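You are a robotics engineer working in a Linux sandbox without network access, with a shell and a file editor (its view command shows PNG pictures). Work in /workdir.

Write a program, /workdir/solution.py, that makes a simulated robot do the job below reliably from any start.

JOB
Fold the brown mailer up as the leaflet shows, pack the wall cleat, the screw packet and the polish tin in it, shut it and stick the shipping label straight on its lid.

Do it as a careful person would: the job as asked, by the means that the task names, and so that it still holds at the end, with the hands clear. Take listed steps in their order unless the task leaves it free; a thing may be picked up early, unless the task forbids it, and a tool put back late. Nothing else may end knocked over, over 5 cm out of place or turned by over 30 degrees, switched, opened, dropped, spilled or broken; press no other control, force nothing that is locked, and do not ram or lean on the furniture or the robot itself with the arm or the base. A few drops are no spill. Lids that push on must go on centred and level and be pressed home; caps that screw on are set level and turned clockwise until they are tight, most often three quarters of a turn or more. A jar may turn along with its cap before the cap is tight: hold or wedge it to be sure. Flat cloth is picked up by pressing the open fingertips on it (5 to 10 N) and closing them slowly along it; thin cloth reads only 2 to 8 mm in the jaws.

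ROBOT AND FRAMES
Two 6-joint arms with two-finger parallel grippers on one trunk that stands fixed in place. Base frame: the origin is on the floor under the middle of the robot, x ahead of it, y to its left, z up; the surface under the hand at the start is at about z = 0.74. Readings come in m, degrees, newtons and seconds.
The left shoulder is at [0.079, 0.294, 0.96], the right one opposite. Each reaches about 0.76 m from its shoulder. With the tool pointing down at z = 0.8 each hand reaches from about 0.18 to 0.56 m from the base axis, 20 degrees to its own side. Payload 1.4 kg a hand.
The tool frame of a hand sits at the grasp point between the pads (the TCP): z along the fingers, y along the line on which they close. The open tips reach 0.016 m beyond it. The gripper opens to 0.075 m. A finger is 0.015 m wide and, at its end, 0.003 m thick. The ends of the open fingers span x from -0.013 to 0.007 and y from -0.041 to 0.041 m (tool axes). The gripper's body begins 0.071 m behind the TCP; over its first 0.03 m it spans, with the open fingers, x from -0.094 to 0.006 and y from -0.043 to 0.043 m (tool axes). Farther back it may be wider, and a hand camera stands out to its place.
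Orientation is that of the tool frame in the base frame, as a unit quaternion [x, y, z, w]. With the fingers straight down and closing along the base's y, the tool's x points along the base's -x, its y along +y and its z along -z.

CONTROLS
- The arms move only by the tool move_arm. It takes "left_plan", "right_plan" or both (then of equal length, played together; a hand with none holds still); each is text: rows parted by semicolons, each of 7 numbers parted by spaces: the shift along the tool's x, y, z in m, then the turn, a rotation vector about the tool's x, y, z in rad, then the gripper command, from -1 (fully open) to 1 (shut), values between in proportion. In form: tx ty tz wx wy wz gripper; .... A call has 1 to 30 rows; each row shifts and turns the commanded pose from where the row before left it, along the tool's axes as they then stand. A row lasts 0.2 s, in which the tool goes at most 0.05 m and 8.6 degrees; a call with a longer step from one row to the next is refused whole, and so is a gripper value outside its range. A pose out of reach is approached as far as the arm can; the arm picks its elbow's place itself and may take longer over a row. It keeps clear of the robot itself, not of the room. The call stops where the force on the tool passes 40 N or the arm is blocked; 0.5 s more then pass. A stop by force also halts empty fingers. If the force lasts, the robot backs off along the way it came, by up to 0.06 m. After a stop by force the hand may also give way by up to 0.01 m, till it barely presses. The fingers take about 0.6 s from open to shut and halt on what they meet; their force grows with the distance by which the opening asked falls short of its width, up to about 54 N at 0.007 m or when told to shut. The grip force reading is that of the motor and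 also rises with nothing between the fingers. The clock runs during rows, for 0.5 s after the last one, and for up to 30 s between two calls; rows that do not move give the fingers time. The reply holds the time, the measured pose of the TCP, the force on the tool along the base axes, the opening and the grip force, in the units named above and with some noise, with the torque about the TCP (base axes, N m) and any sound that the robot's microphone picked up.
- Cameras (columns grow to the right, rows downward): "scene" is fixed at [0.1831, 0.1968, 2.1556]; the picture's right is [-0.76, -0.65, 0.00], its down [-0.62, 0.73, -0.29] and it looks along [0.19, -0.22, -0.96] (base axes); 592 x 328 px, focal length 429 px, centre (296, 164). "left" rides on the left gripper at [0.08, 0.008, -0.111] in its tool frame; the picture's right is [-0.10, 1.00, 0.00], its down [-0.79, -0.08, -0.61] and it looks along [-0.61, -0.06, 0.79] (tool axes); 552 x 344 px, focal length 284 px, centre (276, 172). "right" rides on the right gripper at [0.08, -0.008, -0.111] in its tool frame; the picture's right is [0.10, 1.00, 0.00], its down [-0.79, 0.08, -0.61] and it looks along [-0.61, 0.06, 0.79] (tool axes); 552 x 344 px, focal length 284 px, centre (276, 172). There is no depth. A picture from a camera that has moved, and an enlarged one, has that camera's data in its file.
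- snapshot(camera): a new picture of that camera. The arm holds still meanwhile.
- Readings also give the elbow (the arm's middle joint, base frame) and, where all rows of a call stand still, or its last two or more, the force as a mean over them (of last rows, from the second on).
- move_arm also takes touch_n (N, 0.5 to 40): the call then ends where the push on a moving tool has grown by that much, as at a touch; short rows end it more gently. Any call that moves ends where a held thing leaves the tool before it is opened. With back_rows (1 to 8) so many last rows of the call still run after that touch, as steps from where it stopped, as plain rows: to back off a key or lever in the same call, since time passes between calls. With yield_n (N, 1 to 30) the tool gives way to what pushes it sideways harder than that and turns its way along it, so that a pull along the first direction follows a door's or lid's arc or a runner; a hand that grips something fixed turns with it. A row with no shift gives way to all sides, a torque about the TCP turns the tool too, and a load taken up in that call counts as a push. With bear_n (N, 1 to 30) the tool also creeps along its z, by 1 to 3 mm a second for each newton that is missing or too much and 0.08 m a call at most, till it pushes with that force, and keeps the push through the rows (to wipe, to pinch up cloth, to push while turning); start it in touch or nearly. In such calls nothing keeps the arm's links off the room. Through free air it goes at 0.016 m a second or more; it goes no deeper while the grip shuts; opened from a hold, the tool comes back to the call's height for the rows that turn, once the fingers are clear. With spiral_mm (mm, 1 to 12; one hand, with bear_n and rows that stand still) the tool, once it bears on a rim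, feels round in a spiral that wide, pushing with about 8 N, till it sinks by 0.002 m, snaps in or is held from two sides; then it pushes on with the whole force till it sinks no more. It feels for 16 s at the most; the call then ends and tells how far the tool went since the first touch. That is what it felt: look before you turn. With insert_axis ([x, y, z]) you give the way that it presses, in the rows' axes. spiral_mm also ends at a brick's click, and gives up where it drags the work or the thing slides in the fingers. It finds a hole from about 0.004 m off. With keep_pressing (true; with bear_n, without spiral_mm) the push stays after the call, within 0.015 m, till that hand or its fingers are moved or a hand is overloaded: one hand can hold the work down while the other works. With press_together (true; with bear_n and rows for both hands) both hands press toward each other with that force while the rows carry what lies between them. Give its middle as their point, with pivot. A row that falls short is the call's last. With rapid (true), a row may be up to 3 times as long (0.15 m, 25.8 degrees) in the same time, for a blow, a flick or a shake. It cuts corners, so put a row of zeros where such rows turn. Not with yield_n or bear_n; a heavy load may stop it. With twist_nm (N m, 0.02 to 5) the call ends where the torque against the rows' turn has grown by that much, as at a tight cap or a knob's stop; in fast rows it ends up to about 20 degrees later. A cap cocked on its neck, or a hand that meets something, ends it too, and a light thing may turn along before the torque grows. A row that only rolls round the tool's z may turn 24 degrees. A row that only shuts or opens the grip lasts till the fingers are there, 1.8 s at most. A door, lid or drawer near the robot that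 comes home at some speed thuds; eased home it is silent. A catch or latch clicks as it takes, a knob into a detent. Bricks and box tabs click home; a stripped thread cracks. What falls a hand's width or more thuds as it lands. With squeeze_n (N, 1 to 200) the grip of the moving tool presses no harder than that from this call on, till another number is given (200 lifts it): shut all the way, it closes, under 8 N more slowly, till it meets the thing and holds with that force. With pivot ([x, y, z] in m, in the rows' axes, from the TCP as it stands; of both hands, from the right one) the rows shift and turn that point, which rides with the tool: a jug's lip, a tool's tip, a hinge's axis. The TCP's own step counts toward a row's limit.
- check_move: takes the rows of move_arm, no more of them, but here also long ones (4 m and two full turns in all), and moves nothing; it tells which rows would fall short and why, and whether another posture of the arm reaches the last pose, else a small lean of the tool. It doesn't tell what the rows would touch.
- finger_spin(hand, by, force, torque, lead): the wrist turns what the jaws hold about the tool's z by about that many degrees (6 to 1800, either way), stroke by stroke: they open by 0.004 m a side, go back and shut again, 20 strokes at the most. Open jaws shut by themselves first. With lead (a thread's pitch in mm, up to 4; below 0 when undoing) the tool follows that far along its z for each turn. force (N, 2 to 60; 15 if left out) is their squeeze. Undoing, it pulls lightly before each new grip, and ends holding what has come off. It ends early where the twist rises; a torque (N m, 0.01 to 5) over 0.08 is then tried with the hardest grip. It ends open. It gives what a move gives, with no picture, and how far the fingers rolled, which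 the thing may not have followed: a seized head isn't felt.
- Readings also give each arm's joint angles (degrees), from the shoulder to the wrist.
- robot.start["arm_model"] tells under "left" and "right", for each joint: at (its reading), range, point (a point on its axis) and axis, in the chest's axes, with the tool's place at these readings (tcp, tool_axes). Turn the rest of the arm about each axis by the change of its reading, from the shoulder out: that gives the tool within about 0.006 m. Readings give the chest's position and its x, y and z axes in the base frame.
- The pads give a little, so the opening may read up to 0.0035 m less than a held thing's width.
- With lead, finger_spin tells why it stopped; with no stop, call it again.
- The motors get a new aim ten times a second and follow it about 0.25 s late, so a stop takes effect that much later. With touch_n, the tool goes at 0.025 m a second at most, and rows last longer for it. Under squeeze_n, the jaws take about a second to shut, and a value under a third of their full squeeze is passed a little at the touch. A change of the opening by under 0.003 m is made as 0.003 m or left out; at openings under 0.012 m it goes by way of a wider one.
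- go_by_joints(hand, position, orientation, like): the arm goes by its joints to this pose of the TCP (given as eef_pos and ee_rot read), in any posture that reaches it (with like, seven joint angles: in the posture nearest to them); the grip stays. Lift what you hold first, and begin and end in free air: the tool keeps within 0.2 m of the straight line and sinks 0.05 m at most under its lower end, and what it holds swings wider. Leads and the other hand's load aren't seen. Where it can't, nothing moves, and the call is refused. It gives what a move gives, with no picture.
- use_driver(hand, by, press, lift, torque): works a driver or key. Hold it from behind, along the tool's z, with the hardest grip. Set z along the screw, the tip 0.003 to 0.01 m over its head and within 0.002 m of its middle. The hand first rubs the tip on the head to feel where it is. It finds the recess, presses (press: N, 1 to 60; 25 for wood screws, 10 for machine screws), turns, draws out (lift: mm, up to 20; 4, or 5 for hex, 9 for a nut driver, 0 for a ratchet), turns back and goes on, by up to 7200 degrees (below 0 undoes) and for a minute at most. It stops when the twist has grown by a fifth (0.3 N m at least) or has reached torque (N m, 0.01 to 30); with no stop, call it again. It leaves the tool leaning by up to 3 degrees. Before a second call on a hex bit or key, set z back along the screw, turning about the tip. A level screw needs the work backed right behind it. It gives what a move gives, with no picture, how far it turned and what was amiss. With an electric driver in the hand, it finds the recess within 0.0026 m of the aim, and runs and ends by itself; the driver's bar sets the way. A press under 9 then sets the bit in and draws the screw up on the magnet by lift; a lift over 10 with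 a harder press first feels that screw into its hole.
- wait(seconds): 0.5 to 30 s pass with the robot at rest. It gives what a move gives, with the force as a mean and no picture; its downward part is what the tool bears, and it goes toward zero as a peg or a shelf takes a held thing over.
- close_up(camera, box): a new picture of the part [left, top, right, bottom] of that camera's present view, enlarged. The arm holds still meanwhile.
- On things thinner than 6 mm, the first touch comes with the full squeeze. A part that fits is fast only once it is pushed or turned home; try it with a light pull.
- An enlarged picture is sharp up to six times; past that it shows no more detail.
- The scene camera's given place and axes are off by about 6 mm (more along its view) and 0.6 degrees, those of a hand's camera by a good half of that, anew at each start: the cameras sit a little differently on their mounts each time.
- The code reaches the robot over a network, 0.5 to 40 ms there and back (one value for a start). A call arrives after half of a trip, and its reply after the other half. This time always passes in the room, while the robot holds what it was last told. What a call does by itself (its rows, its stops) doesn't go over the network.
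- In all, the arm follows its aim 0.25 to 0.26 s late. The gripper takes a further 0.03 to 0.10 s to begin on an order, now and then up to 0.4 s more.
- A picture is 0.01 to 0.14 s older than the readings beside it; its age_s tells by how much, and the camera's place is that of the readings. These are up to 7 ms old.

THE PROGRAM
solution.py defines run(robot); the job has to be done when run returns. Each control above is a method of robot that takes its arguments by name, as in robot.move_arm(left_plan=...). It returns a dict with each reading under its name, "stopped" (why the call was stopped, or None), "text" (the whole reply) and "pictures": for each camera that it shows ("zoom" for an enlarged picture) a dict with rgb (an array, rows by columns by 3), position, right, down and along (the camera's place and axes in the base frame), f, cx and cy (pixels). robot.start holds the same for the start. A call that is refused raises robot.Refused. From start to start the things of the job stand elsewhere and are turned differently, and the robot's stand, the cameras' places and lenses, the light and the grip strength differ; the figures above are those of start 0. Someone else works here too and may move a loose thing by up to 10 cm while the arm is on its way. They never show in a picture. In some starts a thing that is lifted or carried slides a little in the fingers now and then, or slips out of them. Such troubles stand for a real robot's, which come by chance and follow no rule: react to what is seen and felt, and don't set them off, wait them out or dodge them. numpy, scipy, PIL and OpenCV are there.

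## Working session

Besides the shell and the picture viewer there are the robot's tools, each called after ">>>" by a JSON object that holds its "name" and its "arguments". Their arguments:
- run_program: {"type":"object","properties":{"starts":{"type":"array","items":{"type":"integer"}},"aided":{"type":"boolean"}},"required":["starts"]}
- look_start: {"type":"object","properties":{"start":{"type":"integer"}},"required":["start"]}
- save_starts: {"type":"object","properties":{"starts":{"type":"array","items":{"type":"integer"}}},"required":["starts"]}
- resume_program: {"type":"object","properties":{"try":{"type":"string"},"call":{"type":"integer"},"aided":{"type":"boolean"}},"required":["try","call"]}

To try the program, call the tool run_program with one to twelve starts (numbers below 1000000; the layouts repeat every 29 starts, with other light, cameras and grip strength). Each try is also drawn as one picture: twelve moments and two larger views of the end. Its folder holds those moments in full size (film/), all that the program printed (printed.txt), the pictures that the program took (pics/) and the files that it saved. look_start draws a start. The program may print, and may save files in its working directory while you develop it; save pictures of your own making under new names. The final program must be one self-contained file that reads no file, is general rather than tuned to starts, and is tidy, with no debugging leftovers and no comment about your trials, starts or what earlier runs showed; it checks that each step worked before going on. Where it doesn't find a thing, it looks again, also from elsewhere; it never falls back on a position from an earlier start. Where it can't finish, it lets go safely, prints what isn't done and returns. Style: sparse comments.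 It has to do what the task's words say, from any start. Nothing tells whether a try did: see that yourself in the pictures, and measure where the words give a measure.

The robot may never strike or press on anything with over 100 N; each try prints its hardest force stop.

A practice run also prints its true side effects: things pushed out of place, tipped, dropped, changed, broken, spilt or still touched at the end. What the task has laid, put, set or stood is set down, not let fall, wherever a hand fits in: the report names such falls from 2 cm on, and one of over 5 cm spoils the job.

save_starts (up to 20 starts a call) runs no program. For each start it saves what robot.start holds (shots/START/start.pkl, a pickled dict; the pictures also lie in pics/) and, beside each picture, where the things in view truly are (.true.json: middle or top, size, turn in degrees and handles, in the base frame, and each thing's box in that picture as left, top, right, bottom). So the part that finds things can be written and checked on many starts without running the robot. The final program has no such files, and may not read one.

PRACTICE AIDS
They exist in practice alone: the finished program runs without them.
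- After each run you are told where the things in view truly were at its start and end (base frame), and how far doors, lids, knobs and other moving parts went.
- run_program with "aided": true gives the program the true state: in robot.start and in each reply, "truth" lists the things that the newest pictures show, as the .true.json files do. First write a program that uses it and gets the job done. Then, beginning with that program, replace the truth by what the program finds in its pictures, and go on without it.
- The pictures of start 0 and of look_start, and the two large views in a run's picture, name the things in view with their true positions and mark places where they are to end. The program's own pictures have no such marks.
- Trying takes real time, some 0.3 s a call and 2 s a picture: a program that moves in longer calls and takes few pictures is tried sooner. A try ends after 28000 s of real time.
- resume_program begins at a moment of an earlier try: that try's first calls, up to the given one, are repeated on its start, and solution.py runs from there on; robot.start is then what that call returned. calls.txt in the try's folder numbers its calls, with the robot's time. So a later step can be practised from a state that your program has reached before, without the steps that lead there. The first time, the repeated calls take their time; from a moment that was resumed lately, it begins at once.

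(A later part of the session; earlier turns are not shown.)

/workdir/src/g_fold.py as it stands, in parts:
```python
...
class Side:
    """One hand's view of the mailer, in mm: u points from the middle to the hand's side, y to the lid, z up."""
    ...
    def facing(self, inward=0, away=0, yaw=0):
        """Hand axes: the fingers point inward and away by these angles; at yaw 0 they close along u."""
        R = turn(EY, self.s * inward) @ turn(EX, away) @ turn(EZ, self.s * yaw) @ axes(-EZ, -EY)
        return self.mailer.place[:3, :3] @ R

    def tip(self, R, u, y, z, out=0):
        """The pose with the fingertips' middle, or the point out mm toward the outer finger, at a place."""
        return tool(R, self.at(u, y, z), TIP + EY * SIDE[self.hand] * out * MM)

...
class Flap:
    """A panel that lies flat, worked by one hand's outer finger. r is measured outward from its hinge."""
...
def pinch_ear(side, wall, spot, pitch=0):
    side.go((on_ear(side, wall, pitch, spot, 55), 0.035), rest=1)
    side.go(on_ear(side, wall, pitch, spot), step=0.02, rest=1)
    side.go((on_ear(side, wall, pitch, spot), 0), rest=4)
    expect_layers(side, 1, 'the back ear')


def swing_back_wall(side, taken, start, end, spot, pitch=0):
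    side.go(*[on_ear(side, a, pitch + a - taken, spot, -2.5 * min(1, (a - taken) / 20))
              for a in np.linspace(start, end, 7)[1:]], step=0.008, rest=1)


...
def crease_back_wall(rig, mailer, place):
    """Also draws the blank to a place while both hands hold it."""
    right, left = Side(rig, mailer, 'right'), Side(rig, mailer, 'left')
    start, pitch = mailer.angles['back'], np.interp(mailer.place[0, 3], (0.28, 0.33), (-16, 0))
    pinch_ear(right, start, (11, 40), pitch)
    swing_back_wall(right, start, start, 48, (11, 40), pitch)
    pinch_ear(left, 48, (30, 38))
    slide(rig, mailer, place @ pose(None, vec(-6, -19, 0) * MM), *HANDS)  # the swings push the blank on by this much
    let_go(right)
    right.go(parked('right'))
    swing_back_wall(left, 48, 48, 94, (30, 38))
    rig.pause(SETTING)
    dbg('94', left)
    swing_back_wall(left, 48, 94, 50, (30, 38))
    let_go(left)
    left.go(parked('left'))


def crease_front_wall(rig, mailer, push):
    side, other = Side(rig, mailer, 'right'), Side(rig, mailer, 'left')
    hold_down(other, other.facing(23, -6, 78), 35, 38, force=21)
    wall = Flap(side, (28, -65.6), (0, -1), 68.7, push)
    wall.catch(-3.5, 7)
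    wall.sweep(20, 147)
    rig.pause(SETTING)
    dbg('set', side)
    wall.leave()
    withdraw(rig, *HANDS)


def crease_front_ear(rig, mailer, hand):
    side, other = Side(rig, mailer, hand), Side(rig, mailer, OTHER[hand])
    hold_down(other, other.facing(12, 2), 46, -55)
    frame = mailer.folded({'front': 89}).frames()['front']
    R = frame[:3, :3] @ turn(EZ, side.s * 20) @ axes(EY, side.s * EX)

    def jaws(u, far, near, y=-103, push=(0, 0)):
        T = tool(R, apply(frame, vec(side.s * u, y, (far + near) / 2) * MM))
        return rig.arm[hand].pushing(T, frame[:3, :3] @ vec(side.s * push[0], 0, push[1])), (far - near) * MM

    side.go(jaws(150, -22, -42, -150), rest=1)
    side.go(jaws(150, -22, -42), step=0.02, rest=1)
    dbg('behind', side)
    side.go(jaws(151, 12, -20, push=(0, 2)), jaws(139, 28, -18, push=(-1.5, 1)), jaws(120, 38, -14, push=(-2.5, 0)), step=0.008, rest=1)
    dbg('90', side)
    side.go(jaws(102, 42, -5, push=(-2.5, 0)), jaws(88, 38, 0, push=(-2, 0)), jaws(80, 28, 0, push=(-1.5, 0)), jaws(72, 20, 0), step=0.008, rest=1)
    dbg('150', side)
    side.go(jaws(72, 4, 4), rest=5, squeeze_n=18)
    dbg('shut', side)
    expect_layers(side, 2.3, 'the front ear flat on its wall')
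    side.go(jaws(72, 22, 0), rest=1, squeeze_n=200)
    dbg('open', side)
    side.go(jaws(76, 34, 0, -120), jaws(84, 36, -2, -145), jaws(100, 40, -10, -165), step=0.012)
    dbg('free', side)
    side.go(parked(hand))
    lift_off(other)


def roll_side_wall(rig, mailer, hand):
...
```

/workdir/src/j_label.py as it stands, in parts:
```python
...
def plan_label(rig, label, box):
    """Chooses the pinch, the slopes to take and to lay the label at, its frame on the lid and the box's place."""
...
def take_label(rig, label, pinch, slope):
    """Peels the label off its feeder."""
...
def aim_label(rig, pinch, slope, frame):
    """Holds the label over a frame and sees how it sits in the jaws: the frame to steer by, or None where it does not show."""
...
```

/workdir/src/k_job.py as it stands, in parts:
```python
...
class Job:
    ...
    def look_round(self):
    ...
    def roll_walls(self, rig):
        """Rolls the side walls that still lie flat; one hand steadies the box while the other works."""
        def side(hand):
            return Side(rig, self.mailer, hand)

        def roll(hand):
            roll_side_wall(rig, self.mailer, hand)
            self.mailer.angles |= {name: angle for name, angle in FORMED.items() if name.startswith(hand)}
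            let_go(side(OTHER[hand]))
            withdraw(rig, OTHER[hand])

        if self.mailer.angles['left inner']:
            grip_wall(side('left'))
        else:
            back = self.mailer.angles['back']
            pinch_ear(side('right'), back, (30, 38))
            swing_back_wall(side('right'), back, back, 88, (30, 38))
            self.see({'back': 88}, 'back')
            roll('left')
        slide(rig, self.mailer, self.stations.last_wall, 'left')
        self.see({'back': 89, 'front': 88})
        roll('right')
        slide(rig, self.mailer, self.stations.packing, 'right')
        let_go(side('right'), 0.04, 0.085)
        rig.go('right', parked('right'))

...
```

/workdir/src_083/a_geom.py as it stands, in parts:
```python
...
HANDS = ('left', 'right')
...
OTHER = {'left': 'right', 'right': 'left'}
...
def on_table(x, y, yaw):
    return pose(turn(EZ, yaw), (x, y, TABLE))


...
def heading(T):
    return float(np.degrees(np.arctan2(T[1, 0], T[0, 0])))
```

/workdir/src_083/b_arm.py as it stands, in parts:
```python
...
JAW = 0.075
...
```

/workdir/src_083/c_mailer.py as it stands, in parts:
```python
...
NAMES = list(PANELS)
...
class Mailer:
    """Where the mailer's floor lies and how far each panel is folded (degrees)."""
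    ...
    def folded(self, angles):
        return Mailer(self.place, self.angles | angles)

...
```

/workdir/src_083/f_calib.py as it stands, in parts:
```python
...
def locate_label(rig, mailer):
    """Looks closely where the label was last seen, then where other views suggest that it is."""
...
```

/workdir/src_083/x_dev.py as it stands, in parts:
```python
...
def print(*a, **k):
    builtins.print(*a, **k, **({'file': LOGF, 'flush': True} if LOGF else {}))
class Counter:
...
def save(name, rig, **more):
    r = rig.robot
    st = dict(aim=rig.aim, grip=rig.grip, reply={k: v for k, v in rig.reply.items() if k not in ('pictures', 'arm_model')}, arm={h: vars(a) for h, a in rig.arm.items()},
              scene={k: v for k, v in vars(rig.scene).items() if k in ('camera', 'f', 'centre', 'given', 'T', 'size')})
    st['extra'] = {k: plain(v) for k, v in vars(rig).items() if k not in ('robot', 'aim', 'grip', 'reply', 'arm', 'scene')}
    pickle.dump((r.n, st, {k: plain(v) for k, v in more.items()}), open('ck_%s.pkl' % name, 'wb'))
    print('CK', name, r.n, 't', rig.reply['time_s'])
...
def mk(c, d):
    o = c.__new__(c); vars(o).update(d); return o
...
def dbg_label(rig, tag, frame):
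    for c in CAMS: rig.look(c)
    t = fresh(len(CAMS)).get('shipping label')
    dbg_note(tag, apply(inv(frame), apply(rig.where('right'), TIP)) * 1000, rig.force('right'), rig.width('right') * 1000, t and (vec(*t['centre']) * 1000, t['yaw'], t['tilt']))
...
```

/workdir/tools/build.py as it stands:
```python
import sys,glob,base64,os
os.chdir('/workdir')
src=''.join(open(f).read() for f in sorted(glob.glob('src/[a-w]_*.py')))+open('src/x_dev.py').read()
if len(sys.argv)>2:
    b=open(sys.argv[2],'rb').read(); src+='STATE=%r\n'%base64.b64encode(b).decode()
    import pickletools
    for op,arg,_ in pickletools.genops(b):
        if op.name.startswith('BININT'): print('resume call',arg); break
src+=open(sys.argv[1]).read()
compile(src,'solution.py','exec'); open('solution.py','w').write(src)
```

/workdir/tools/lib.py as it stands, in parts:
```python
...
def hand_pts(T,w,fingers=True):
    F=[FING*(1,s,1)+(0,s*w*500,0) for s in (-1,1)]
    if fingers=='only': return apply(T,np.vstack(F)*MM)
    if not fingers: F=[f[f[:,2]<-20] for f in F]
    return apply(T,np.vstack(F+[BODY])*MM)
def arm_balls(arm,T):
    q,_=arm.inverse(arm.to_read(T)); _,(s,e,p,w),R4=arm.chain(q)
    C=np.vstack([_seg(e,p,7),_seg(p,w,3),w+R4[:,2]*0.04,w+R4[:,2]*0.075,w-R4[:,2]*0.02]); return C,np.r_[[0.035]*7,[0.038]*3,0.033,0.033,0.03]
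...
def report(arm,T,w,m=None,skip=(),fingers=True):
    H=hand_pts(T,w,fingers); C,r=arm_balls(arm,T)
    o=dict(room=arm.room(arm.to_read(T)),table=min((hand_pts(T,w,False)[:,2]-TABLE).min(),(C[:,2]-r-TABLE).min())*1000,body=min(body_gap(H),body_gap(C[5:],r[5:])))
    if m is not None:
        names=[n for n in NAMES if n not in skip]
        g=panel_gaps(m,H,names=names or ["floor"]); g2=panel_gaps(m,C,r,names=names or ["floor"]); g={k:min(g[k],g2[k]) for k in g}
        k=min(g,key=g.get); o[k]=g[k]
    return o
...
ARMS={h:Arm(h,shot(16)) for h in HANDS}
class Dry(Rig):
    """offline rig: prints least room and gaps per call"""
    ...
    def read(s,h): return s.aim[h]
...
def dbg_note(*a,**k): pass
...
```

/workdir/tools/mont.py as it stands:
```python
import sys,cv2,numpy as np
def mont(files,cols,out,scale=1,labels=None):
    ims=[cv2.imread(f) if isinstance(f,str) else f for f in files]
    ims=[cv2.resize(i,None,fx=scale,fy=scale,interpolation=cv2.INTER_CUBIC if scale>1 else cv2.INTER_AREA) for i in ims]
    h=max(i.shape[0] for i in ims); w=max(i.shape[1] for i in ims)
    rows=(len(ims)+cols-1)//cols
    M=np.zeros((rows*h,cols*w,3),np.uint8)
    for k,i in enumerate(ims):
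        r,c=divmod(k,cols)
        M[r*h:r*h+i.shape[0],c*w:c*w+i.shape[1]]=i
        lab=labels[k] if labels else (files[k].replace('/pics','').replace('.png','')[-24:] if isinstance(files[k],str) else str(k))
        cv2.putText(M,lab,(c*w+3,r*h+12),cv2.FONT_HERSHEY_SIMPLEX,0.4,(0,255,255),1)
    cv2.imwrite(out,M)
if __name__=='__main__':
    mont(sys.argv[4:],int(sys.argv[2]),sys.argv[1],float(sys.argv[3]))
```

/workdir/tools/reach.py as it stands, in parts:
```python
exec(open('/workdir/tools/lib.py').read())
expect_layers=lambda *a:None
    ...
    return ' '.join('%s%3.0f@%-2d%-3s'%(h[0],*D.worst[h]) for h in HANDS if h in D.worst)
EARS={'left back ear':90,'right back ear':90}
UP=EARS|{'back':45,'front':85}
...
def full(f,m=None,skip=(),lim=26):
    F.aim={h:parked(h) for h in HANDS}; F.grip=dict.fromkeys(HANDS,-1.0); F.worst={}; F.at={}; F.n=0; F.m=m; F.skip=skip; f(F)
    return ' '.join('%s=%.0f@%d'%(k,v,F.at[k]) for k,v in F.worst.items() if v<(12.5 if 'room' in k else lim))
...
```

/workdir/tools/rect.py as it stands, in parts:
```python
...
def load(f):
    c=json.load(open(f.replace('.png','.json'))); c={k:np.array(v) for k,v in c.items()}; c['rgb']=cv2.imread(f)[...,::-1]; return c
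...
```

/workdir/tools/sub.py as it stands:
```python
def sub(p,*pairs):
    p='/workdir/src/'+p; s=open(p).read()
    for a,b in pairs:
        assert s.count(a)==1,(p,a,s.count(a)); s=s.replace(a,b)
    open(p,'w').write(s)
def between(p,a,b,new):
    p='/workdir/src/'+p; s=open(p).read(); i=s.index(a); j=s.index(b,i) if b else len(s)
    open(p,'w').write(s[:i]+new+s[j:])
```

```bash
cd /workdir && cat > /tmp/t.py <<'E'
exec(open('/workdir/tools/lib.py').read())
expect_layers=lambda *a:None
Flap.beyond=lambda s:-3
class Rec(Dry):
    def play(s,tracks,**o):
        for k in range(max(map(len,tracks.values()))):
            for h,t in tracks.items():
                s.aim[h]=t[k][0]; s.rec[h].append((t[k][0],(1-t[k][1])/2*JAW))
from scipy.spatial import cKDTree
def cloud(h,poses):
    P=[];R=[]
    for T,w in poses:
        H=hand_pts(T,w); C,r=arm_balls(ARMS[h],T); P+=[H,C]; R+=[np.zeros(len(H)),r]
    P=np.vstack(P);R=np.concatenate(R)
    return [(cKDTree(P[R==r]),r) for r in set(R)]
def gapto(cl,h,T):
    H=hand_pts(T,0); C,r=arm_balls(ARMS[h],T); P=np.vstack([H,C]); R=np.r_[np.zeros(len(H)),r]
    return min((t.query(P)[0]-R-q).min() for t,q in cl)*1000
def search(f,ms,hand,skip,cands):
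    res={}
    for m in ms:
        D=Rec(); D.rec={h:[] for h in HANDS}; f(D,m); cl=cloud(OTHER[hand],D.rec[OTHER[hand]])
        s=Side(D,m,hand)
        for c in cands:
            T=s.tip(s.facing(*c[:3]),c[3],c[4],2); o=report(ARMS[hand],T,0,m,skip,fingers=False)
            v=list(o.values()); res.setdefault(c,[]).append((gapto(cl,hand,T),v[3],v[0],v[1]))
    out=[(c,np.min(v,0)) for c,v in res.items()]
    out.sort(key=lambda t:-min(t[1][0]-8,t[1][1]*1.5,t[1][2]*2.5,t[1][3]*1.5))
    for c,v in out[:8]: print(c,'arms,card,room,table',v)
    return dict(out)
E0={'left back ear':90,'right back ear':90,'back':45}
ms=[Mailer(on_table(0.378,y,yaw),E0) for y,yaw in ((0.03,-85),(-0.12,-87),(0,-90))]
r=search(lambda D,m:crease_front_wall(D,m,9),ms,'left',['floor','front','left front ear','right front ear','left outer','left top','left inner'],list(itertools.product((14,20,26,32),(-10,-5,0),(60,78,95),(35,50),(38,25,12))))
print(r[(14,-10,78,35,38)])
ms=[m.folded({'front':85,'left front ear':92}) for m in ms]
r=search(lambda D,m:crease_front_ear(D,m,'right'),ms,'left',['floor','left outer','left top','left inner'],list(itertools.product((0,4,8,12),(-6,2,8),(0,20,-20),(30,40,50),(-55,-45))))
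print(r[(4,2,0,50,-55)])
E
time python3 /tmp/t.py
```

```text
(26, -10, 78, 35, 38) arms,card,room,table [30.1 14.  17.9 34.5]
(20, -10, 78, 35, 38) arms,card,room,table [27.7 22.5  8.6 37. ]
(26, -5, 78, 35, 38) arms,card,room,table [22.8 11.3 24.1 35.8]
(20, -10, 78, 50, 38) arms,card,room,table [31.4  9.8 14.2 37. ]
(20, -5, 78, 50, 38) arms,card,room,table [24.5  8.6 21.1 38.4]
(20, -5, 78, 35, 38) arms,card,room,table [20.2 20.8 17.1 38.4]
(14, -5, 78, 50, 38) arms,card,room,table [20.2 15.8 12.9 40.5]
(20, -5, 60, 35, 38) arms,card,room,table [30.2  7.7 14.4 37.6]
[15.9 24.9 -5.2 39.1]
(8, -6, 0, 30, -45) arms,card,room,table [22.3 12.4 23.6 37.4]
(4, -6, 0, 40, -55) arms,card,room,table [22.9  9.1 23.8 38.6]
(4, -6, 20, 50, -45) arms,card,room,table [24.7  9.  20.8 39.7]
(8, -6, 0, 30, -55) arms,card,room,table [21.4 11.2 25.6 37.4]
(4, -6, 0, 40, -45) arms,card,room,table [25.2  8.6 21.6 38.6]
(12, -6, 20, 30, -45) arms,card,room,table [22.1  8.3 24.8 39.6]
(4, 2, 0, 50, -45) arms,card,room,table [20.3  8.  30.7 43.7]
(8, -6, 20, 50, -45) arms,card,room,table [31.4  7.8 25.3 39.7]
[10.6  5.3 32.3 43.7]
real	0m16.968s
user	0m16.777s
sys	0m0.080s
```

```bash
cd /workdir && python3 - <<'E'
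exec(open('tools/sub.py').read())
sub('g_fold.py',("other.facing(23, -6, 78)","other.facing(24, -7, 78)"),("other.facing(12, 2), 46, -55","other.facing(7, -5), 33, -48"),
("(0.28, 0.33), (-16, 0)","(0.275, 0.33), (-22, 0)"))
E
cat > /tmp/t.py <<'E'
exec(open('/workdir/tools/reach.py').read())
Side.outward=lambda s:232
for x,y in ((0.265,0),(0.275,0),(0.29,0.02),(0.31,0)):
    m=Mailer(on_table(x,y,-90),EARS)
    print(x,'   back',full(lambda D:crease_back_wall(D,Mailer(m.place,m.angles),on_table(0.378,y,-90)),m,NAMES))
Dry.width=lambda s,h:0.008 if s.grip[h]==1 else (1-s.grip[h])/2*JAW
for y in (0,-0.12,0.03):
    m=Mailer(on_table(0.385,y,-86),EARS|{'back':88,'front':85})
    def f(D):
        r=Side(D,m,'right'); pinch_ear(r,44,(30,38)); swing_back_wall(r,44,44,88,(30,38)); roll_side_wall(D,m,'left')
    print(y,full(f,m,NAMES))
D=Dry(quiet=True)
LB=pickle.load(open('/tmp/lb.pkl','rb'))
for n,(b,st) in LB.items():
    b=mk(Bench,b); D.bench=b
    try:
        p,take,lay,spot,place=plan_label(D,b.label,st['shutting'])
        print(n,'roll',p.roll,'lean',p.lean,'take',take,'lay',lay,'flip',round(heading(spot)),round(heading(place)),end=' | ')
    except Trouble as e: print(n,e)
E
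time python3 /tmp/t.py
```

```text
0.265    back r:room=8@1 r:body=-1@4
0.275    back r:room=6@1 r:body=9@4
0.29    back r:room=10@1 r:body=15@4
0.31    back 
0 
-0.12 
0.03 r:room=11@1
0 roll 90 lean 0 take 45 lay 45 flip 0 -90 | 1 roll -90 lean -40 take 45 lay 45 flip 0 -50 | 2 roll -90 lean -40 take 45 lay 45 flip 0 -50 | 3 roll 90 lean 0 take 45 lay 45 flip 0 -90 | 4 roll 90 lean 0 take 45 lay 45 flip 0 -90 | 5 roll 90 lean 0 take 45 lay 45 flip 0 -90 | 6 roll 90 lean 0 take 45 lay 45 flip 0 -90 | 7 roll 90 lean 0 take 45 lay 45 flip 0 -90 | 8 roll 90 lean -20 take 45 lay 45 flip 0 -90 | 9 roll 90 lean -20 take 70 lay 45 flip 0 -90 | 10 roll 90 lean 0 take 45 lay 45 flip 0 -90 | 11 roll -90 lean -20 take 45 lay 45 flip 0 -50 | 12 roll 90 lean -20 take 65 lay 45 flip 0 -90 | 13 roll 90 lean -20 take 45 lay 45 flip 0 -90 | 14 roll 90 lean -20 take 75 lay 45 flip 0 -90 | 15 roll 90 lean 0 take 45 lay 45 flip 0 -90 | 16 roll 90 lean 0 take 45 lay 45 flip 0 -90 | 17 roll 90 lean -20 take 45 lay 45 flip 0 -90 | 18 roll 90 lean -20 take 70 lay 45 flip 0 -90 | 19 roll 90 lean -20 take 55 lay 45 flip 0 -90 | 20 roll -90 lean -40 take 75 lay 45 flip 0 -50 | 21 roll 90 lean -20 take 55 lay 45 flip 0 -90 | 22 roll -90 lean -20 take 65 lay 45 flip 0 -50 | 23 roll 90 lean -20 take 55 lay 45 flip 0 -90 | 24 roll 90 lean 0 take 45 lay 45 flip 0 -90 | 25 roll 90 lean 0 take 70 lay 45 flip 0 -90 | 26 roll 90 lean 0 take 65 lay 45 flip 0 -90 | 27 roll 90 lean 0 take 55 lay 45 flip 0 -90 | 28 roll -90 lean -20 take 45 lay 45 flip 0 -50 | 
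real	0m17.203s
user	0m16.270s
sys	0m1.056s
```

```bash
cd /workdir && cat > src/x3.py <<'E'
def run(robot):
    global CAMS
    job = Job(Counter(robot)); rig = job.rig
    try:
        job.look_round()
        save('1', rig, k=1, **{n: v for n, v in vars(job).items() if n != 'rig'})
        label = locate_label(rig, job.mailer)
        pinch, take, lay, spot, place = plan_label(rig, label, job.stations.shutting)
        dbg_note('plan', pinch.roll, pinch.lean, take, lay, heading(spot), place[:2, 3] * 1000, heading(place))
        CAMS = ('right',)
        take_label(rig, label, pinch, take)
        dbg_label(rig, 'taken', label)
        aim = aim_label(rig, pinch, lay, place @ spot)
        builtins.print('RESULT', take, aim is not None, pinch.depth)
    except Exception as e:
        print(traceback.format_exc()[-900:])
        builtins.print('FAILED', ROBOT.n, repr(e)[:200])
E
python3 tools/build.py src/x3.py
```

```text
(no output)
```

>>> {"name": "run_program", "arguments": {"starts": [9,12,14,18,19,20,22,23,25,28], "aided": true}}

```text
start 9: the program ran to its end; ended at 87 s after 66 calls; force stops 0; side effects: kit label is still touched; picture: runs/084_start9/film.png
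truly, at the start (base frame, m): brown mailer middle [0.383, -0.011, 0.741], turned -97.0 degrees; wall cleat middle [0.359, 0.33, 0.748], turned -104.0 degrees; brown mailer inside top [0.387, -0.011, 0.743], turned -97.0 degrees; screw packet middle [0.615, 0.358, 0.748], turned 31.0 degrees; polish tin middle [0.493, 0.355, 0.748], turned -54.0 degrees; shipping label middle [0.331, -0.395, 0.815], turned -73.0 degrees; brown mailer right front ear middle [0.269, -0.127, 0.741], turned to -0.0 degrees (shut 90.0, open 0.0); brown mailer right outer wall middle [0.366, -0.148, 0.741], turned to 0.0 degrees (shut 90.0, open 0.0); brown mailer front wall middle [0.284, 0.001, 0.741], turned to 0.0 degrees (shut 90.0, open 0.0); brown mailer right wall top middle [0.361, -0.185, 0.741], turned to 0.0 degrees (shut 90.0, open 0.0); brown mailer right inner wall middle [0.357, -0.222, 0.741], turned to 0.0 degrees (shut 90.0, open 0.0); brown mailer right back ear middle [0.465, -0.152, 0.741], turned to 0.0 degrees (shut 90.0, open 0.0); brown mailer back wall middle [0.482, -0.023, 0.741], turned to -0.0 degrees (shut 90.0, open 0.0); brown mailer left front ear middle [0.301, 0.13, 0.741], turned to -0.0 degrees (shut 90.0, open 0.0); brown mailer left outer wall middle [0.4, 0.126, 0.741], turned to 0.0 degrees (shut 90.0, open 0.0); brown mailer right lid wing middle [0.566, -0.153, 0.741], turned to 0.0 degrees (shut 90.0, open 0.0)
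truly, at the end (base frame, m): brown mailer middle [0.383, -0.011, 0.741], turned -97.0 degrees; wall cleat middle [0.359, 0.33, 0.748], turned -104.0 degrees; brown mailer inside top [0.387, -0.011, 0.743], turned -97.0 degrees; screw packet middle [0.615, 0.358, 0.748], turned 31.0 degrees; polish tin middle [0.493, 0.355, 0.748], turned -54.0 degrees; shipping label middle [0.389, -0.019, 0.861], turned -90.0 degrees; brown mailer front wall middle [0.284, 0.001, 0.741], turned to 0.0 degrees (shut 90.0, open 0.0); brown mailer back wall middle [0.482, -0.023, 0.741], turned to -0.0 degrees (shut 90.0, open 0.0); brown mailer left outer wall middle [0.4, 0.126, 0.741], turned to 0.0 degrees (shut 90.0, open 0.0); brown mailer left front ear middle [0.301, 0.13, 0.741], turned to -0.0 degrees (shut 90.0, open 0.0); brown mailer right outer wall middle [0.366, -0.148, 0.741], turned to 0.0 degrees (shut 90.0, open 0.0); brown mailer right front ear middle [0.269, -0.127, 0.741], turned to -0.0 degrees (shut 90.0, open 0.0); brown mailer left wall top middle [0.404, 0.164, 0.741], turned to 0.0 degrees (shut 90.0, open 0.0); brown mailer left back ear middle [0.497, 0.105, 0.741], turned to 0.0 degrees (shut 90.0, open 0.0); brown mailer right back ear middle [0.465, -0.152, 0.741], turned to 0.0 degrees (shut 90.0, open 0.0); brown mailer right wall top middle [0.361, -0.185, 0.741], turned to 0.0 degrees (shut 90.0, open 0.0)
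truly, parts that move: brown mailer right front ear turns from 90 (shut) to 0 (open) degrees: -0 at the start, -0 to -0 on the way, -0 at the end; brown mailer right outer wall turns from 90 (shut) to 0 (open) degrees: 0 at the start, 0 to 0 on the way, 0 at the end; brown mailer front wall turns from 90 (shut) to 0 (open) degrees: 0 at the start, 0 to 0 on the way, 0 at the end; brown mailer right wall top turns from 90 (shut) to 0 (open) degrees: 0 at the start, 0 to 0 on the way, 0 at the end; brown mailer right inner wall turns from 90 (shut) to 0 (open) degrees: 0 at the start, 0 to 0 on the way, 0 at the end; brown mailer right back ear turns from 90 (shut) to 0 (open) degrees: 0 at the start, 0 to 0 on the way, 0 at the end; brown mailer back wall turns from 90 (shut) to 0 (open) degrees: -0 at the start, -0 to -0 on the way, -0 at the end; brown mailer left front ear turns from 90 (shut) to 0 (open) degrees: -0 at the start, -0 to -0 on the way, -0 at the end
RESULT 70 True 30.0

start 12: the program ran to its end; ended at 85 s after 66 calls; force stops 0; side effects: none; picture: runs/084_start12/film.png
truly, at the start (base frame, m): brown mailer middle [0.356, -0.05, 0.741], turned -82.0 degrees; wall cleat middle [0.343, 0.254, 0.748], turned 101.0 degrees; brown mailer inside top [0.36, -0.049, 0.743], turned -82.0 degrees; screw packet middle [0.514, 0.222, 0.748], turned -135.0 degrees; polish tin middle [0.543, 0.364, 0.748], turned 14.0 degrees; shipping label middle [0.352, -0.382, 0.815], turned -80.0 degrees; brown mailer front wall middle [0.258, -0.064, 0.741], turned to 0.0 degrees (shut 90.0, open 0.0); brown mailer left front ear middle [0.24, 0.064, 0.741], turned to -0.0 degrees (shut 90.0, open 0.0); brown mailer right front ear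 middle [0.277, -0.192, 0.741], turned to 0.0 degrees (shut 90.0, open 0.0); brown mailer left outer wall middle [0.337, 0.087, 0.741], turned to 0.0 degrees (shut 90.0, open 0.0); brown mailer right outer wall middle [0.376, -0.187, 0.741], turned to 0.0 degrees (shut 90.0, open 0.0); brown mailer back wall middle [0.456, -0.036, 0.741], turned to -0.0 degrees (shut 90.0, open 0.0); brown mailer left wall top middle [0.331, 0.124, 0.741], turned to 0.0 degrees (shut 90.0, open 0.0); brown mailer right wall top middle [0.382, -0.224, 0.741], turned to 0.0 degrees (shut 90.0, open 0.0); brown mailer left back ear middle [0.436, 0.092, 0.741], turned to 0.0 degrees (shut 90.0, open 0.0); brown mailer left inner wall middle [0.326, 0.161, 0.741], turned to 0.0 degrees (shut 90.0, open 0.0)
truly, at the end (base frame, m): brown mailer middle [0.356, -0.05, 0.741], turned -82.0 degrees; wall cleat middle [0.343, 0.254, 0.748], turned 101.0 degrees; brown mailer inside top [0.36, -0.049, 0.743], turned -82.0 degrees; screw packet middle [0.514, 0.222, 0.748], turned -135.0 degrees; polish tin middle [0.543, 0.364, 0.748], turned 14.0 degrees; shipping label middle [0.352, -0.382, 0.815], turned -80.0 degrees; brown mailer left outer wall middle [0.337, 0.087, 0.741], turned to 0.0 degrees (shut 90.0, open 0.0); brown mailer back wall middle [0.456, -0.036, 0.741], turned to -0.0 degrees (shut 90.0, open 0.0); brown mailer left back ear middle [0.436, 0.092, 0.741], turned to 0.0 degrees (shut 90.0, open 0.0); brown mailer front wall middle [0.258, -0.064, 0.741], turned to 0.0 degrees (shut 90.0, open 0.0); brown mailer left wall top middle [0.331, 0.124, 0.741], turned to 0.0 degrees (shut 90.0, open 0.0); brown mailer left front ear middle [0.24, 0.064, 0.741], turned to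 -0.0 degrees (shut 90.0, open 0.0); brown mailer left inner wall middle [0.326, 0.161, 0.741], turned to 0.0 degrees (shut 90.0, open 0.0); brown mailer right outer wall middle [0.376, -0.187, 0.741], turned to 0.0 degrees (shut 90.0, open 0.0); brown mailer lid middle [0.553, -0.022, 0.741], turned to -0.0 degrees (shut 90.0, open 0.0); brown mailer left lid wing middle [0.537, 0.095, 0.741], turned to 0.0 degrees (shut 90.0, open 0.0)
truly, parts that move: brown mailer front wall turns from 90 (shut) to 0 (open) degrees: 0 at the start, 0 to 0 on the way, 0 at the end; brown mailer left front ear turns from 90 (shut) to 0 (open) degrees: -0 at the start, -0 to -0 on the way, -0 at the end; brown mailer right front ear turns from 90 (shut) to 0 (open) degrees: 0 at the start, 0 to 0 on the way, 0 at the end; brown mailer left outer wall turns from 90 (shut) to 0 (open) degrees: 0 at the start, 0 to 0 on the way, 0 at the end; brown mailer right outer wall turns from 90 (shut) to 0 (open) degrees: 0 at the start, 0 to 0 on the way, 0 at the end; brown mailer back wall turns from 90 (shut) to 0 (open) degrees: -0 at the start, -0 to -0 on the way, -0 at the end; brown mailer left wall top turns from 90 (shut) to 0 (open) degrees: 0 at the start, 0 to 0 on the way, 0 at the end; brown mailer right wall top turns from 90 (shut) to 0 (open) degrees: 0 at the start, 0 to 0 on the way, 0 at the end
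RESULT 65 False 15

start 14: the program ran to its end; ended at 66 s after 55 calls; force stops 0; side effects: none; picture: runs/084_start14/film.png
truly, at the start (base frame, m): brown mailer middle [0.339, 0.052, 0.741], turned -116.0 degrees; wall cleat middle [0.228, 0.311, 0.748], turned -141.0 degrees; brown mailer inside top [0.343, 0.05, 0.743], turned -116.0 degrees; screw packet middle [0.509, 0.37, 0.748], turned -59.0 degrees; polish tin middle [0.509, 0.192, 0.748], turned -177.0 degrees; shipping label middle [0.248, -0.387, 0.815], turned -108.0 degrees; brown mailer right outer wall middle [0.278, -0.072, 0.741], turned to 0.0 degrees (shut 90.0, open 0.0); brown mailer right wall top middle [0.262, -0.106, 0.741], turned to 0.0 degrees (shut 90.0, open 0.0); brown mailer right front ear middle [0.193, -0.021, 0.741], turned to -0.0 degrees (shut 90.0, open 0.0); brown mailer right inner wall middle [0.245, -0.14, 0.741], turned to 0.0 degrees (shut 90.0, open 0.0); brown mailer left front ear middle [0.308, 0.211, 0.741], turned to -0.0 degrees (shut 90.0, open 0.0); brown mailer right back ear middle [0.371, -0.108, 0.741], turned to 0.0 degrees (shut 90.0, open 0.0); brown mailer front wall middle [0.25, 0.096, 0.741], turned to 0.0 degrees (shut 90.0, open 0.0); brown mailer left outer wall middle [0.4, 0.175, 0.741], turned to 0.0 degrees (shut 90.0, open 0.0); brown mailer left wall top middle [0.417, 0.209, 0.741], turned to 0.0 degrees (shut 90.0, open 0.0); brown mailer left inner wall middle [0.433, 0.243, 0.741], turned to 0.0 degrees (shut 90.0, open 0.0)
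truly, at the end (base frame, m): brown mailer middle [0.339, 0.052, 0.741], turned -116.0 degrees; wall cleat middle [0.228, 0.311, 0.748], turned -141.0 degrees; brown mailer inside top [0.343, 0.05, 0.743], turned -116.0 degrees; screw packet middle [0.509, 0.37, 0.748], turned -59.0 degrees; polish tin middle [0.591, 0.155, 0.748], turned -166.0 degrees; shipping label middle [0.248, -0.387, 0.815], turned -108.0 degrees; label feeder middle [0.28, -0.397, 0.777], turned -108.0 degrees; brown mailer right inner wall middle [0.245, -0.14, 0.741], turned to 0.0 degrees (shut 90.0, open 0.0); brown mailer left front ear middle [0.308, 0.211, 0.741], turned to -0.0 degrees (shut 90.0, open 0.0); brown mailer right wall top middle [0.262, -0.106, 0.741], turned to 0.0 degrees (shut 90.0, open 0.0); brown mailer left inner wall middle [0.433, 0.243, 0.741], turned to 0.0 degrees (shut 90.0, open 0.0); brown mailer left wall top middle [0.417, 0.209, 0.741], turned to 0.0 degrees (shut 90.0, open 0.0); brown mailer left outer wall middle [0.4, 0.175, 0.741], turned to 0.0 degrees (shut 90.0, open 0.0); brown mailer right back ear middle [0.371, -0.108, 0.741], turned to 0.0 degrees (shut 90.0, open 0.0); brown mailer right outer wall middle [0.278, -0.072, 0.741], turned to 0.0 degrees (shut 90.0, open 0.0); brown mailer front wall middle [0.25, 0.096, 0.741], turned to 0.0 degrees (shut 90.0, open 0.0)
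truly, parts that move: brown mailer right outer wall turns from 90 (shut) to 0 (open) degrees: 0 at the start, 0 to 0 on the way, 0 at the end; brown mailer right wall top turns from 90 (shut) to 0 (open) degrees: 0 at the start, 0 to 0 on the way, 0 at the end; brown mailer right front ear turns from 90 (shut) to 0 (open) degrees: -0 at the start, -0 to -0 on the way, -0 at the end; brown mailer right inner wall turns from 90 (shut) to 0 (open) degrees: 0 at the start, 0 to 0 on the way, 0 at the end; brown mailer left front ear turns from 90 (shut) to 0 (open) degrees: -0 at the start, -0 to -0 on the way, -0 at the end; brown mailer right back ear turns from 90 (shut) to 0 (open) degrees: 0 at the start, 0 to 0 on the way, 0 at the end; brown mailer front wall turns from 90 (shut) to 0 (open) degrees: 0 at the start, 0 to 0 on the way, 0 at the end; brown mailer left outer wall turns from 90 (shut) to 0 (open) degrees: 0 at the start, 0 to 0 on the way, 0 at the end
FAILED 55 Trouble('a pose was out of reach')

start 18: the program ran to its end; ended at 83 s after 65 calls; force stops 0; side effects: kit label is still touched; picture: runs/084_start18/film.png
truly, at the start (base frame, m): brown mailer middle [0.325, -0.031, 0.741], turned -113.0 degrees; wall cleat middle [0.264, 0.273, 0.748], turned 13.0 degrees; brown mailer inside top [0.328, -0.032, 0.743], turned -113.0 degrees; screw packet middle [0.582, 0.302, 0.748], turned -171.0 degrees; polish tin middle [0.461, 0.323, 0.748], turned 50.0 degrees; shipping label middle [0.4, -0.392, 0.815], turned -70.0 degrees; brown mailer right outer wall middle [0.27, -0.158, 0.741], turned to 0.0 degrees (shut 90.0, open 0.0); brown mailer right back ear middle [0.364, -0.189, 0.741], turned to 0.0 degrees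 (shut 90.0, open 0.0); brown mailer back wall middle [0.417, -0.071, 0.741], turned to -0.0 degrees (shut 90.0, open 0.0); brown mailer right wall top middle [0.255, -0.192, 0.741], turned to 0.0 degrees (shut 90.0, open 0.0); brown mailer right front ear middle [0.183, -0.111, 0.741], turned to -0.0 degrees (shut 90.0, open 0.0); brown mailer right inner wall middle [0.24, -0.227, 0.741], turned to 0.0 degrees (shut 90.0, open 0.0); brown mailer front wall middle [0.233, 0.009, 0.741], turned to 0.0 degrees (shut 90.0, open 0.0); brown mailer right lid wing middle [0.461, -0.218, 0.741], turned to 0.0 degrees (shut 90.0, open 0.0); brown mailer lid middle [0.507, -0.109, 0.741], turned to -0.0 degrees (shut 90.0, open 0.0); brown mailer left outer wall middle [0.379, 0.096, 0.741], turned to 0.0 degrees (shut 90.0, open 0.0)
truly, at the end (base frame, m): brown mailer middle [0.325, -0.031, 0.741], turned -113.0 degrees; wall cleat middle [0.264, 0.273, 0.748], turned 13.0 degrees; brown mailer inside top [0.328, -0.032, 0.743], turned -113.0 degrees; screw packet middle [0.582, 0.302, 0.748], turned -171.0 degrees; polish tin middle [0.461, 0.323, 0.748], turned 50.0 degrees; shipping label middle [0.391, -0.02, 0.861], turned -90.0 degrees; brown mailer back wall middle [0.417, -0.071, 0.741], turned to -0.0 degrees (shut 90.0, open 0.0); brown mailer left outer wall middle [0.379, 0.096, 0.741], turned to 0.0 degrees (shut 90.0, open 0.0); brown mailer left back ear middle [0.467, 0.049, 0.741], turned to 0.0 degrees (shut 90.0, open 0.0); brown mailer front wall middle [0.233, 0.009, 0.741], turned to 0.0 degrees (shut 90.0, open 0.0); brown mailer left wall top middle [0.394, 0.131, 0.741], turned to 0.0 degrees (shut 90.0, open 0.0); brown mailer left front ear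 middle [0.285, 0.127, 0.741], turned to -0.0 degrees (shut 90.0, open 0.0); brown mailer left inner wall middle [0.409, 0.165, 0.741], turned to 0.0 degrees (shut 90.0, open 0.0); brown mailer right outer wall middle [0.27, -0.158, 0.741], turned to 0.0 degrees (shut 90.0, open 0.0); brown mailer lid middle [0.507, -0.109, 0.741], turned to -0.0 degrees (shut 90.0, open 0.0); brown mailer right back ear middle [0.364, -0.189, 0.741], turned to 0.0 degrees (shut 90.0, open 0.0)
truly, parts that move: brown mailer right outer wall turns from 90 (shut) to 0 (open) degrees: 0 at the start, 0 to 0 on the way, 0 at the end; brown mailer right back ear turns from 90 (shut) to 0 (open) degrees: 0 at the start, 0 to 0 on the way, 0 at the end; brown mailer back wall turns from 90 (shut) to 0 (open) degrees: -0 at the start, -0 to -0 on the way, -0 at the end; brown mailer right wall top turns from 90 (shut) to 0 (open) degrees: 0 at the start, 0 to 0 on the way, 0 at the end; brown mailer right front ear turns from 90 (shut) to 0 (open) degrees: -0 at the start, -0 to -0 on the way, -0 at the end; brown mailer right inner wall turns from 90 (shut) to 0 (open) degrees: 0 at the start, 0 to 0 on the way, 0 at the end; brown mailer front wall turns from 90 (shut) to 0 (open) degrees: 0 at the start, 0 to 0 on the way, 0 at the end; brown mailer right lid wing turns from 90 (shut) to 0 (open) degrees: 0 at the start, 0 to 0 on the way, 0 at the end
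RESULT 55 True 14.878126027617665

start 19: the program ran to its end; ended at 84 s after 66 calls; force stops 0; side effects: kit label is still touched; picture: runs/084_start19/film.png
truly, at the start (base frame, m): brown mailer middle [0.347, 0.007, 0.741], turned -119.0 degrees; wall cleat middle [0.266, 0.359, 0.748], turned -53.0 degrees; brown mailer inside top [0.35, 0.005, 0.743], turned -119.0 degrees; screw packet middle [0.591, 0.237, 0.748], turned 155.0 degrees; polish tin middle [0.472, 0.348, 0.748], turned -30.0 degrees; shipping label middle [0.394, -0.358, 0.815], turned -76.0 degrees; brown mailer right outer wall middle [0.28, -0.114, 0.741], turned to 0.0 degrees (shut 90.0, open 0.0); brown mailer right back ear middle [0.37, -0.154, 0.741], turned to 0.0 degrees (shut 90.0, open 0.0); brown mailer right wall top middle [0.261, -0.147, 0.741], turned to 0.0 degrees (shut 90.0, open 0.0); brown mailer back wall middle [0.434, -0.042, 0.741], turned to -0.0 degrees (shut 90.0, open 0.0); brown mailer right inner wall middle [0.243, -0.179, 0.741], turned to 0.0 degrees (shut 90.0, open 0.0); brown mailer right front ear middle [0.197, -0.058, 0.741], turned to -0.0 degrees (shut 90.0, open 0.0); brown mailer front wall middle [0.259, 0.055, 0.741], turned to 0.0 degrees (shut 90.0, open 0.0); brown mailer right lid wing middle [0.464, -0.193, 0.741], turned to 0.0 degrees (shut 90.0, open 0.0); brown mailer lid middle [0.52, -0.089, 0.741], turned to -0.0 degrees (shut 90.0, open 0.0); brown mailer left outer wall middle [0.414, 0.128, 0.741], turned to 0.0 degrees (shut 90.0, open 0.0)
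truly, at the end (base frame, m): brown mailer middle [0.347, 0.007, 0.741], turned -119.0 degrees; wall cleat middle [0.266, 0.359, 0.748], turned -53.0 degrees; brown mailer inside top [0.35, 0.005, 0.743], turned -119.0 degrees; screw packet middle [0.591, 0.237, 0.748], turned 155.0 degrees; polish tin middle [0.472, 0.348, 0.748], turned -30.0 degrees; shipping label middle [0.393, -0.019, 0.863], turned -90.0 degrees; brown mailer back wall middle [0.434, -0.042, 0.741], turned to -0.0 degrees (shut 90.0, open 0.0); brown mailer front wall middle [0.259, 0.055, 0.741], turned to 0.0 degrees (shut 90.0, open 0.0); brown mailer left outer wall middle [0.414, 0.128, 0.741], turned to 0.0 degrees (shut 90.0, open 0.0); brown mailer right outer wall middle [0.28, -0.114, 0.741], turned to 0.0 degrees (shut 90.0, open 0.0); brown mailer left back ear middle [0.496, 0.072, 0.741], turned to 0.0 degrees (shut 90.0, open 0.0); brown mailer right back ear middle [0.37, -0.154, 0.741], turned to 0.0 degrees (shut 90.0, open 0.0); brown mailer left front ear middle [0.323, 0.168, 0.741], turned to -0.0 degrees (shut 90.0, open 0.0); brown mailer left wall top middle [0.432, 0.161, 0.741], turned to 0.0 degrees (shut 90.0, open 0.0); brown mailer right wall top middle [0.261, -0.147, 0.741], turned to 0.0 degrees (shut 90.0, open 0.0); brown mailer lid middle [0.52, -0.089, 0.741], turned to -0.0 degrees (shut 90.0, open 0.0)
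truly, parts that move: brown mailer right outer wall turns from 90 (shut) to 0 (open) degrees: 0 at the start, 0 to 0 on the way, 0 at the end; brown mailer right back ear turns from 90 (shut) to 0 (open) degrees: 0 at the start, 0 to 0 on the way, 0 at the end; brown mailer right wall top turns from 90 (shut) to 0 (open) degrees: 0 at the start, 0 to 0 on the way, 0 at the end; brown mailer back wall turns from 90 (shut) to 0 (open) degrees: -0 at the start, -0 to -0 on the way, -0 at the end; brown mailer right inner wall turns from 90 (shut) to 0 (open) degrees: 0 at the start, 0 to 0 on the way, 0 at the end; brown mailer right front ear turns from 90 (shut) to 0 (open) degrees: -0 at the start, -0 to -0 on the way, -0 at the end; brown mailer front wall turns from 90 (shut) to 0 (open) degrees: 0 at the start, 0 to 0 on the way, 0 at the end; brown mailer right lid wing turns from 90 (shut) to 0 (open) degrees: 0 at the start, 0 to 0 on the way, 0 at the end
RESULT 55 True 17.681398528094846

start 20: the program ran to its end; ended at 87 s after 71 calls; force stops 0; side effects: kit label is still touched; picture: runs/084_start20/film.png
truly, at the start (base frame, m): brown mailer middle [0.321, -0.055, 0.741], turned -95.0 degrees; wall cleat middle [0.297, 0.3, 0.748], turned -31.0 degrees; brown mailer inside top [0.325, -0.056, 0.743], turned -95.0 degrees; screw packet middle [0.604, 0.186, 0.748], turned -148.0 degrees; polish tin middle [0.421, 0.269, 0.748], turned 176.0 degrees; shipping label middle [0.31, -0.445, 0.815], turned -61.0 degrees; brown mailer left inner wall middle [0.339, 0.157, 0.741], turned to 0.0 degrees (shut 90.0, open 0.0); brown mailer left wall top middle [0.336, 0.12, 0.741], turned to 0.0 degrees (shut 90.0, open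 0.0); brown mailer left outer wall middle [0.333, 0.082, 0.741], turned to 0.0 degrees (shut 90.0, open 0.0); brown mailer left back ear middle [0.43, 0.065, 0.741], turned to 0.0 degrees (shut 90.0, open 0.0); brown mailer right outer wall middle [0.309, -0.193, 0.741], turned to 0.0 degrees (shut 90.0, open 0.0); brown mailer back wall middle [0.421, -0.064, 0.741], turned to -0.0 degrees (shut 90.0, open 0.0); brown mailer left front ear middle [0.234, 0.082, 0.741], turned to -0.0 degrees (shut 90.0, open 0.0); brown mailer front wall middle [0.221, -0.047, 0.741], turned to 0.0 degrees (shut 90.0, open 0.0); brown mailer right back ear middle [0.408, -0.193, 0.741], turned to 0.0 degrees (shut 90.0, open 0.0); brown mailer right wall top middle [0.305, -0.231, 0.741], turned to 0.0 degrees (shut 90.0, open 0.0)
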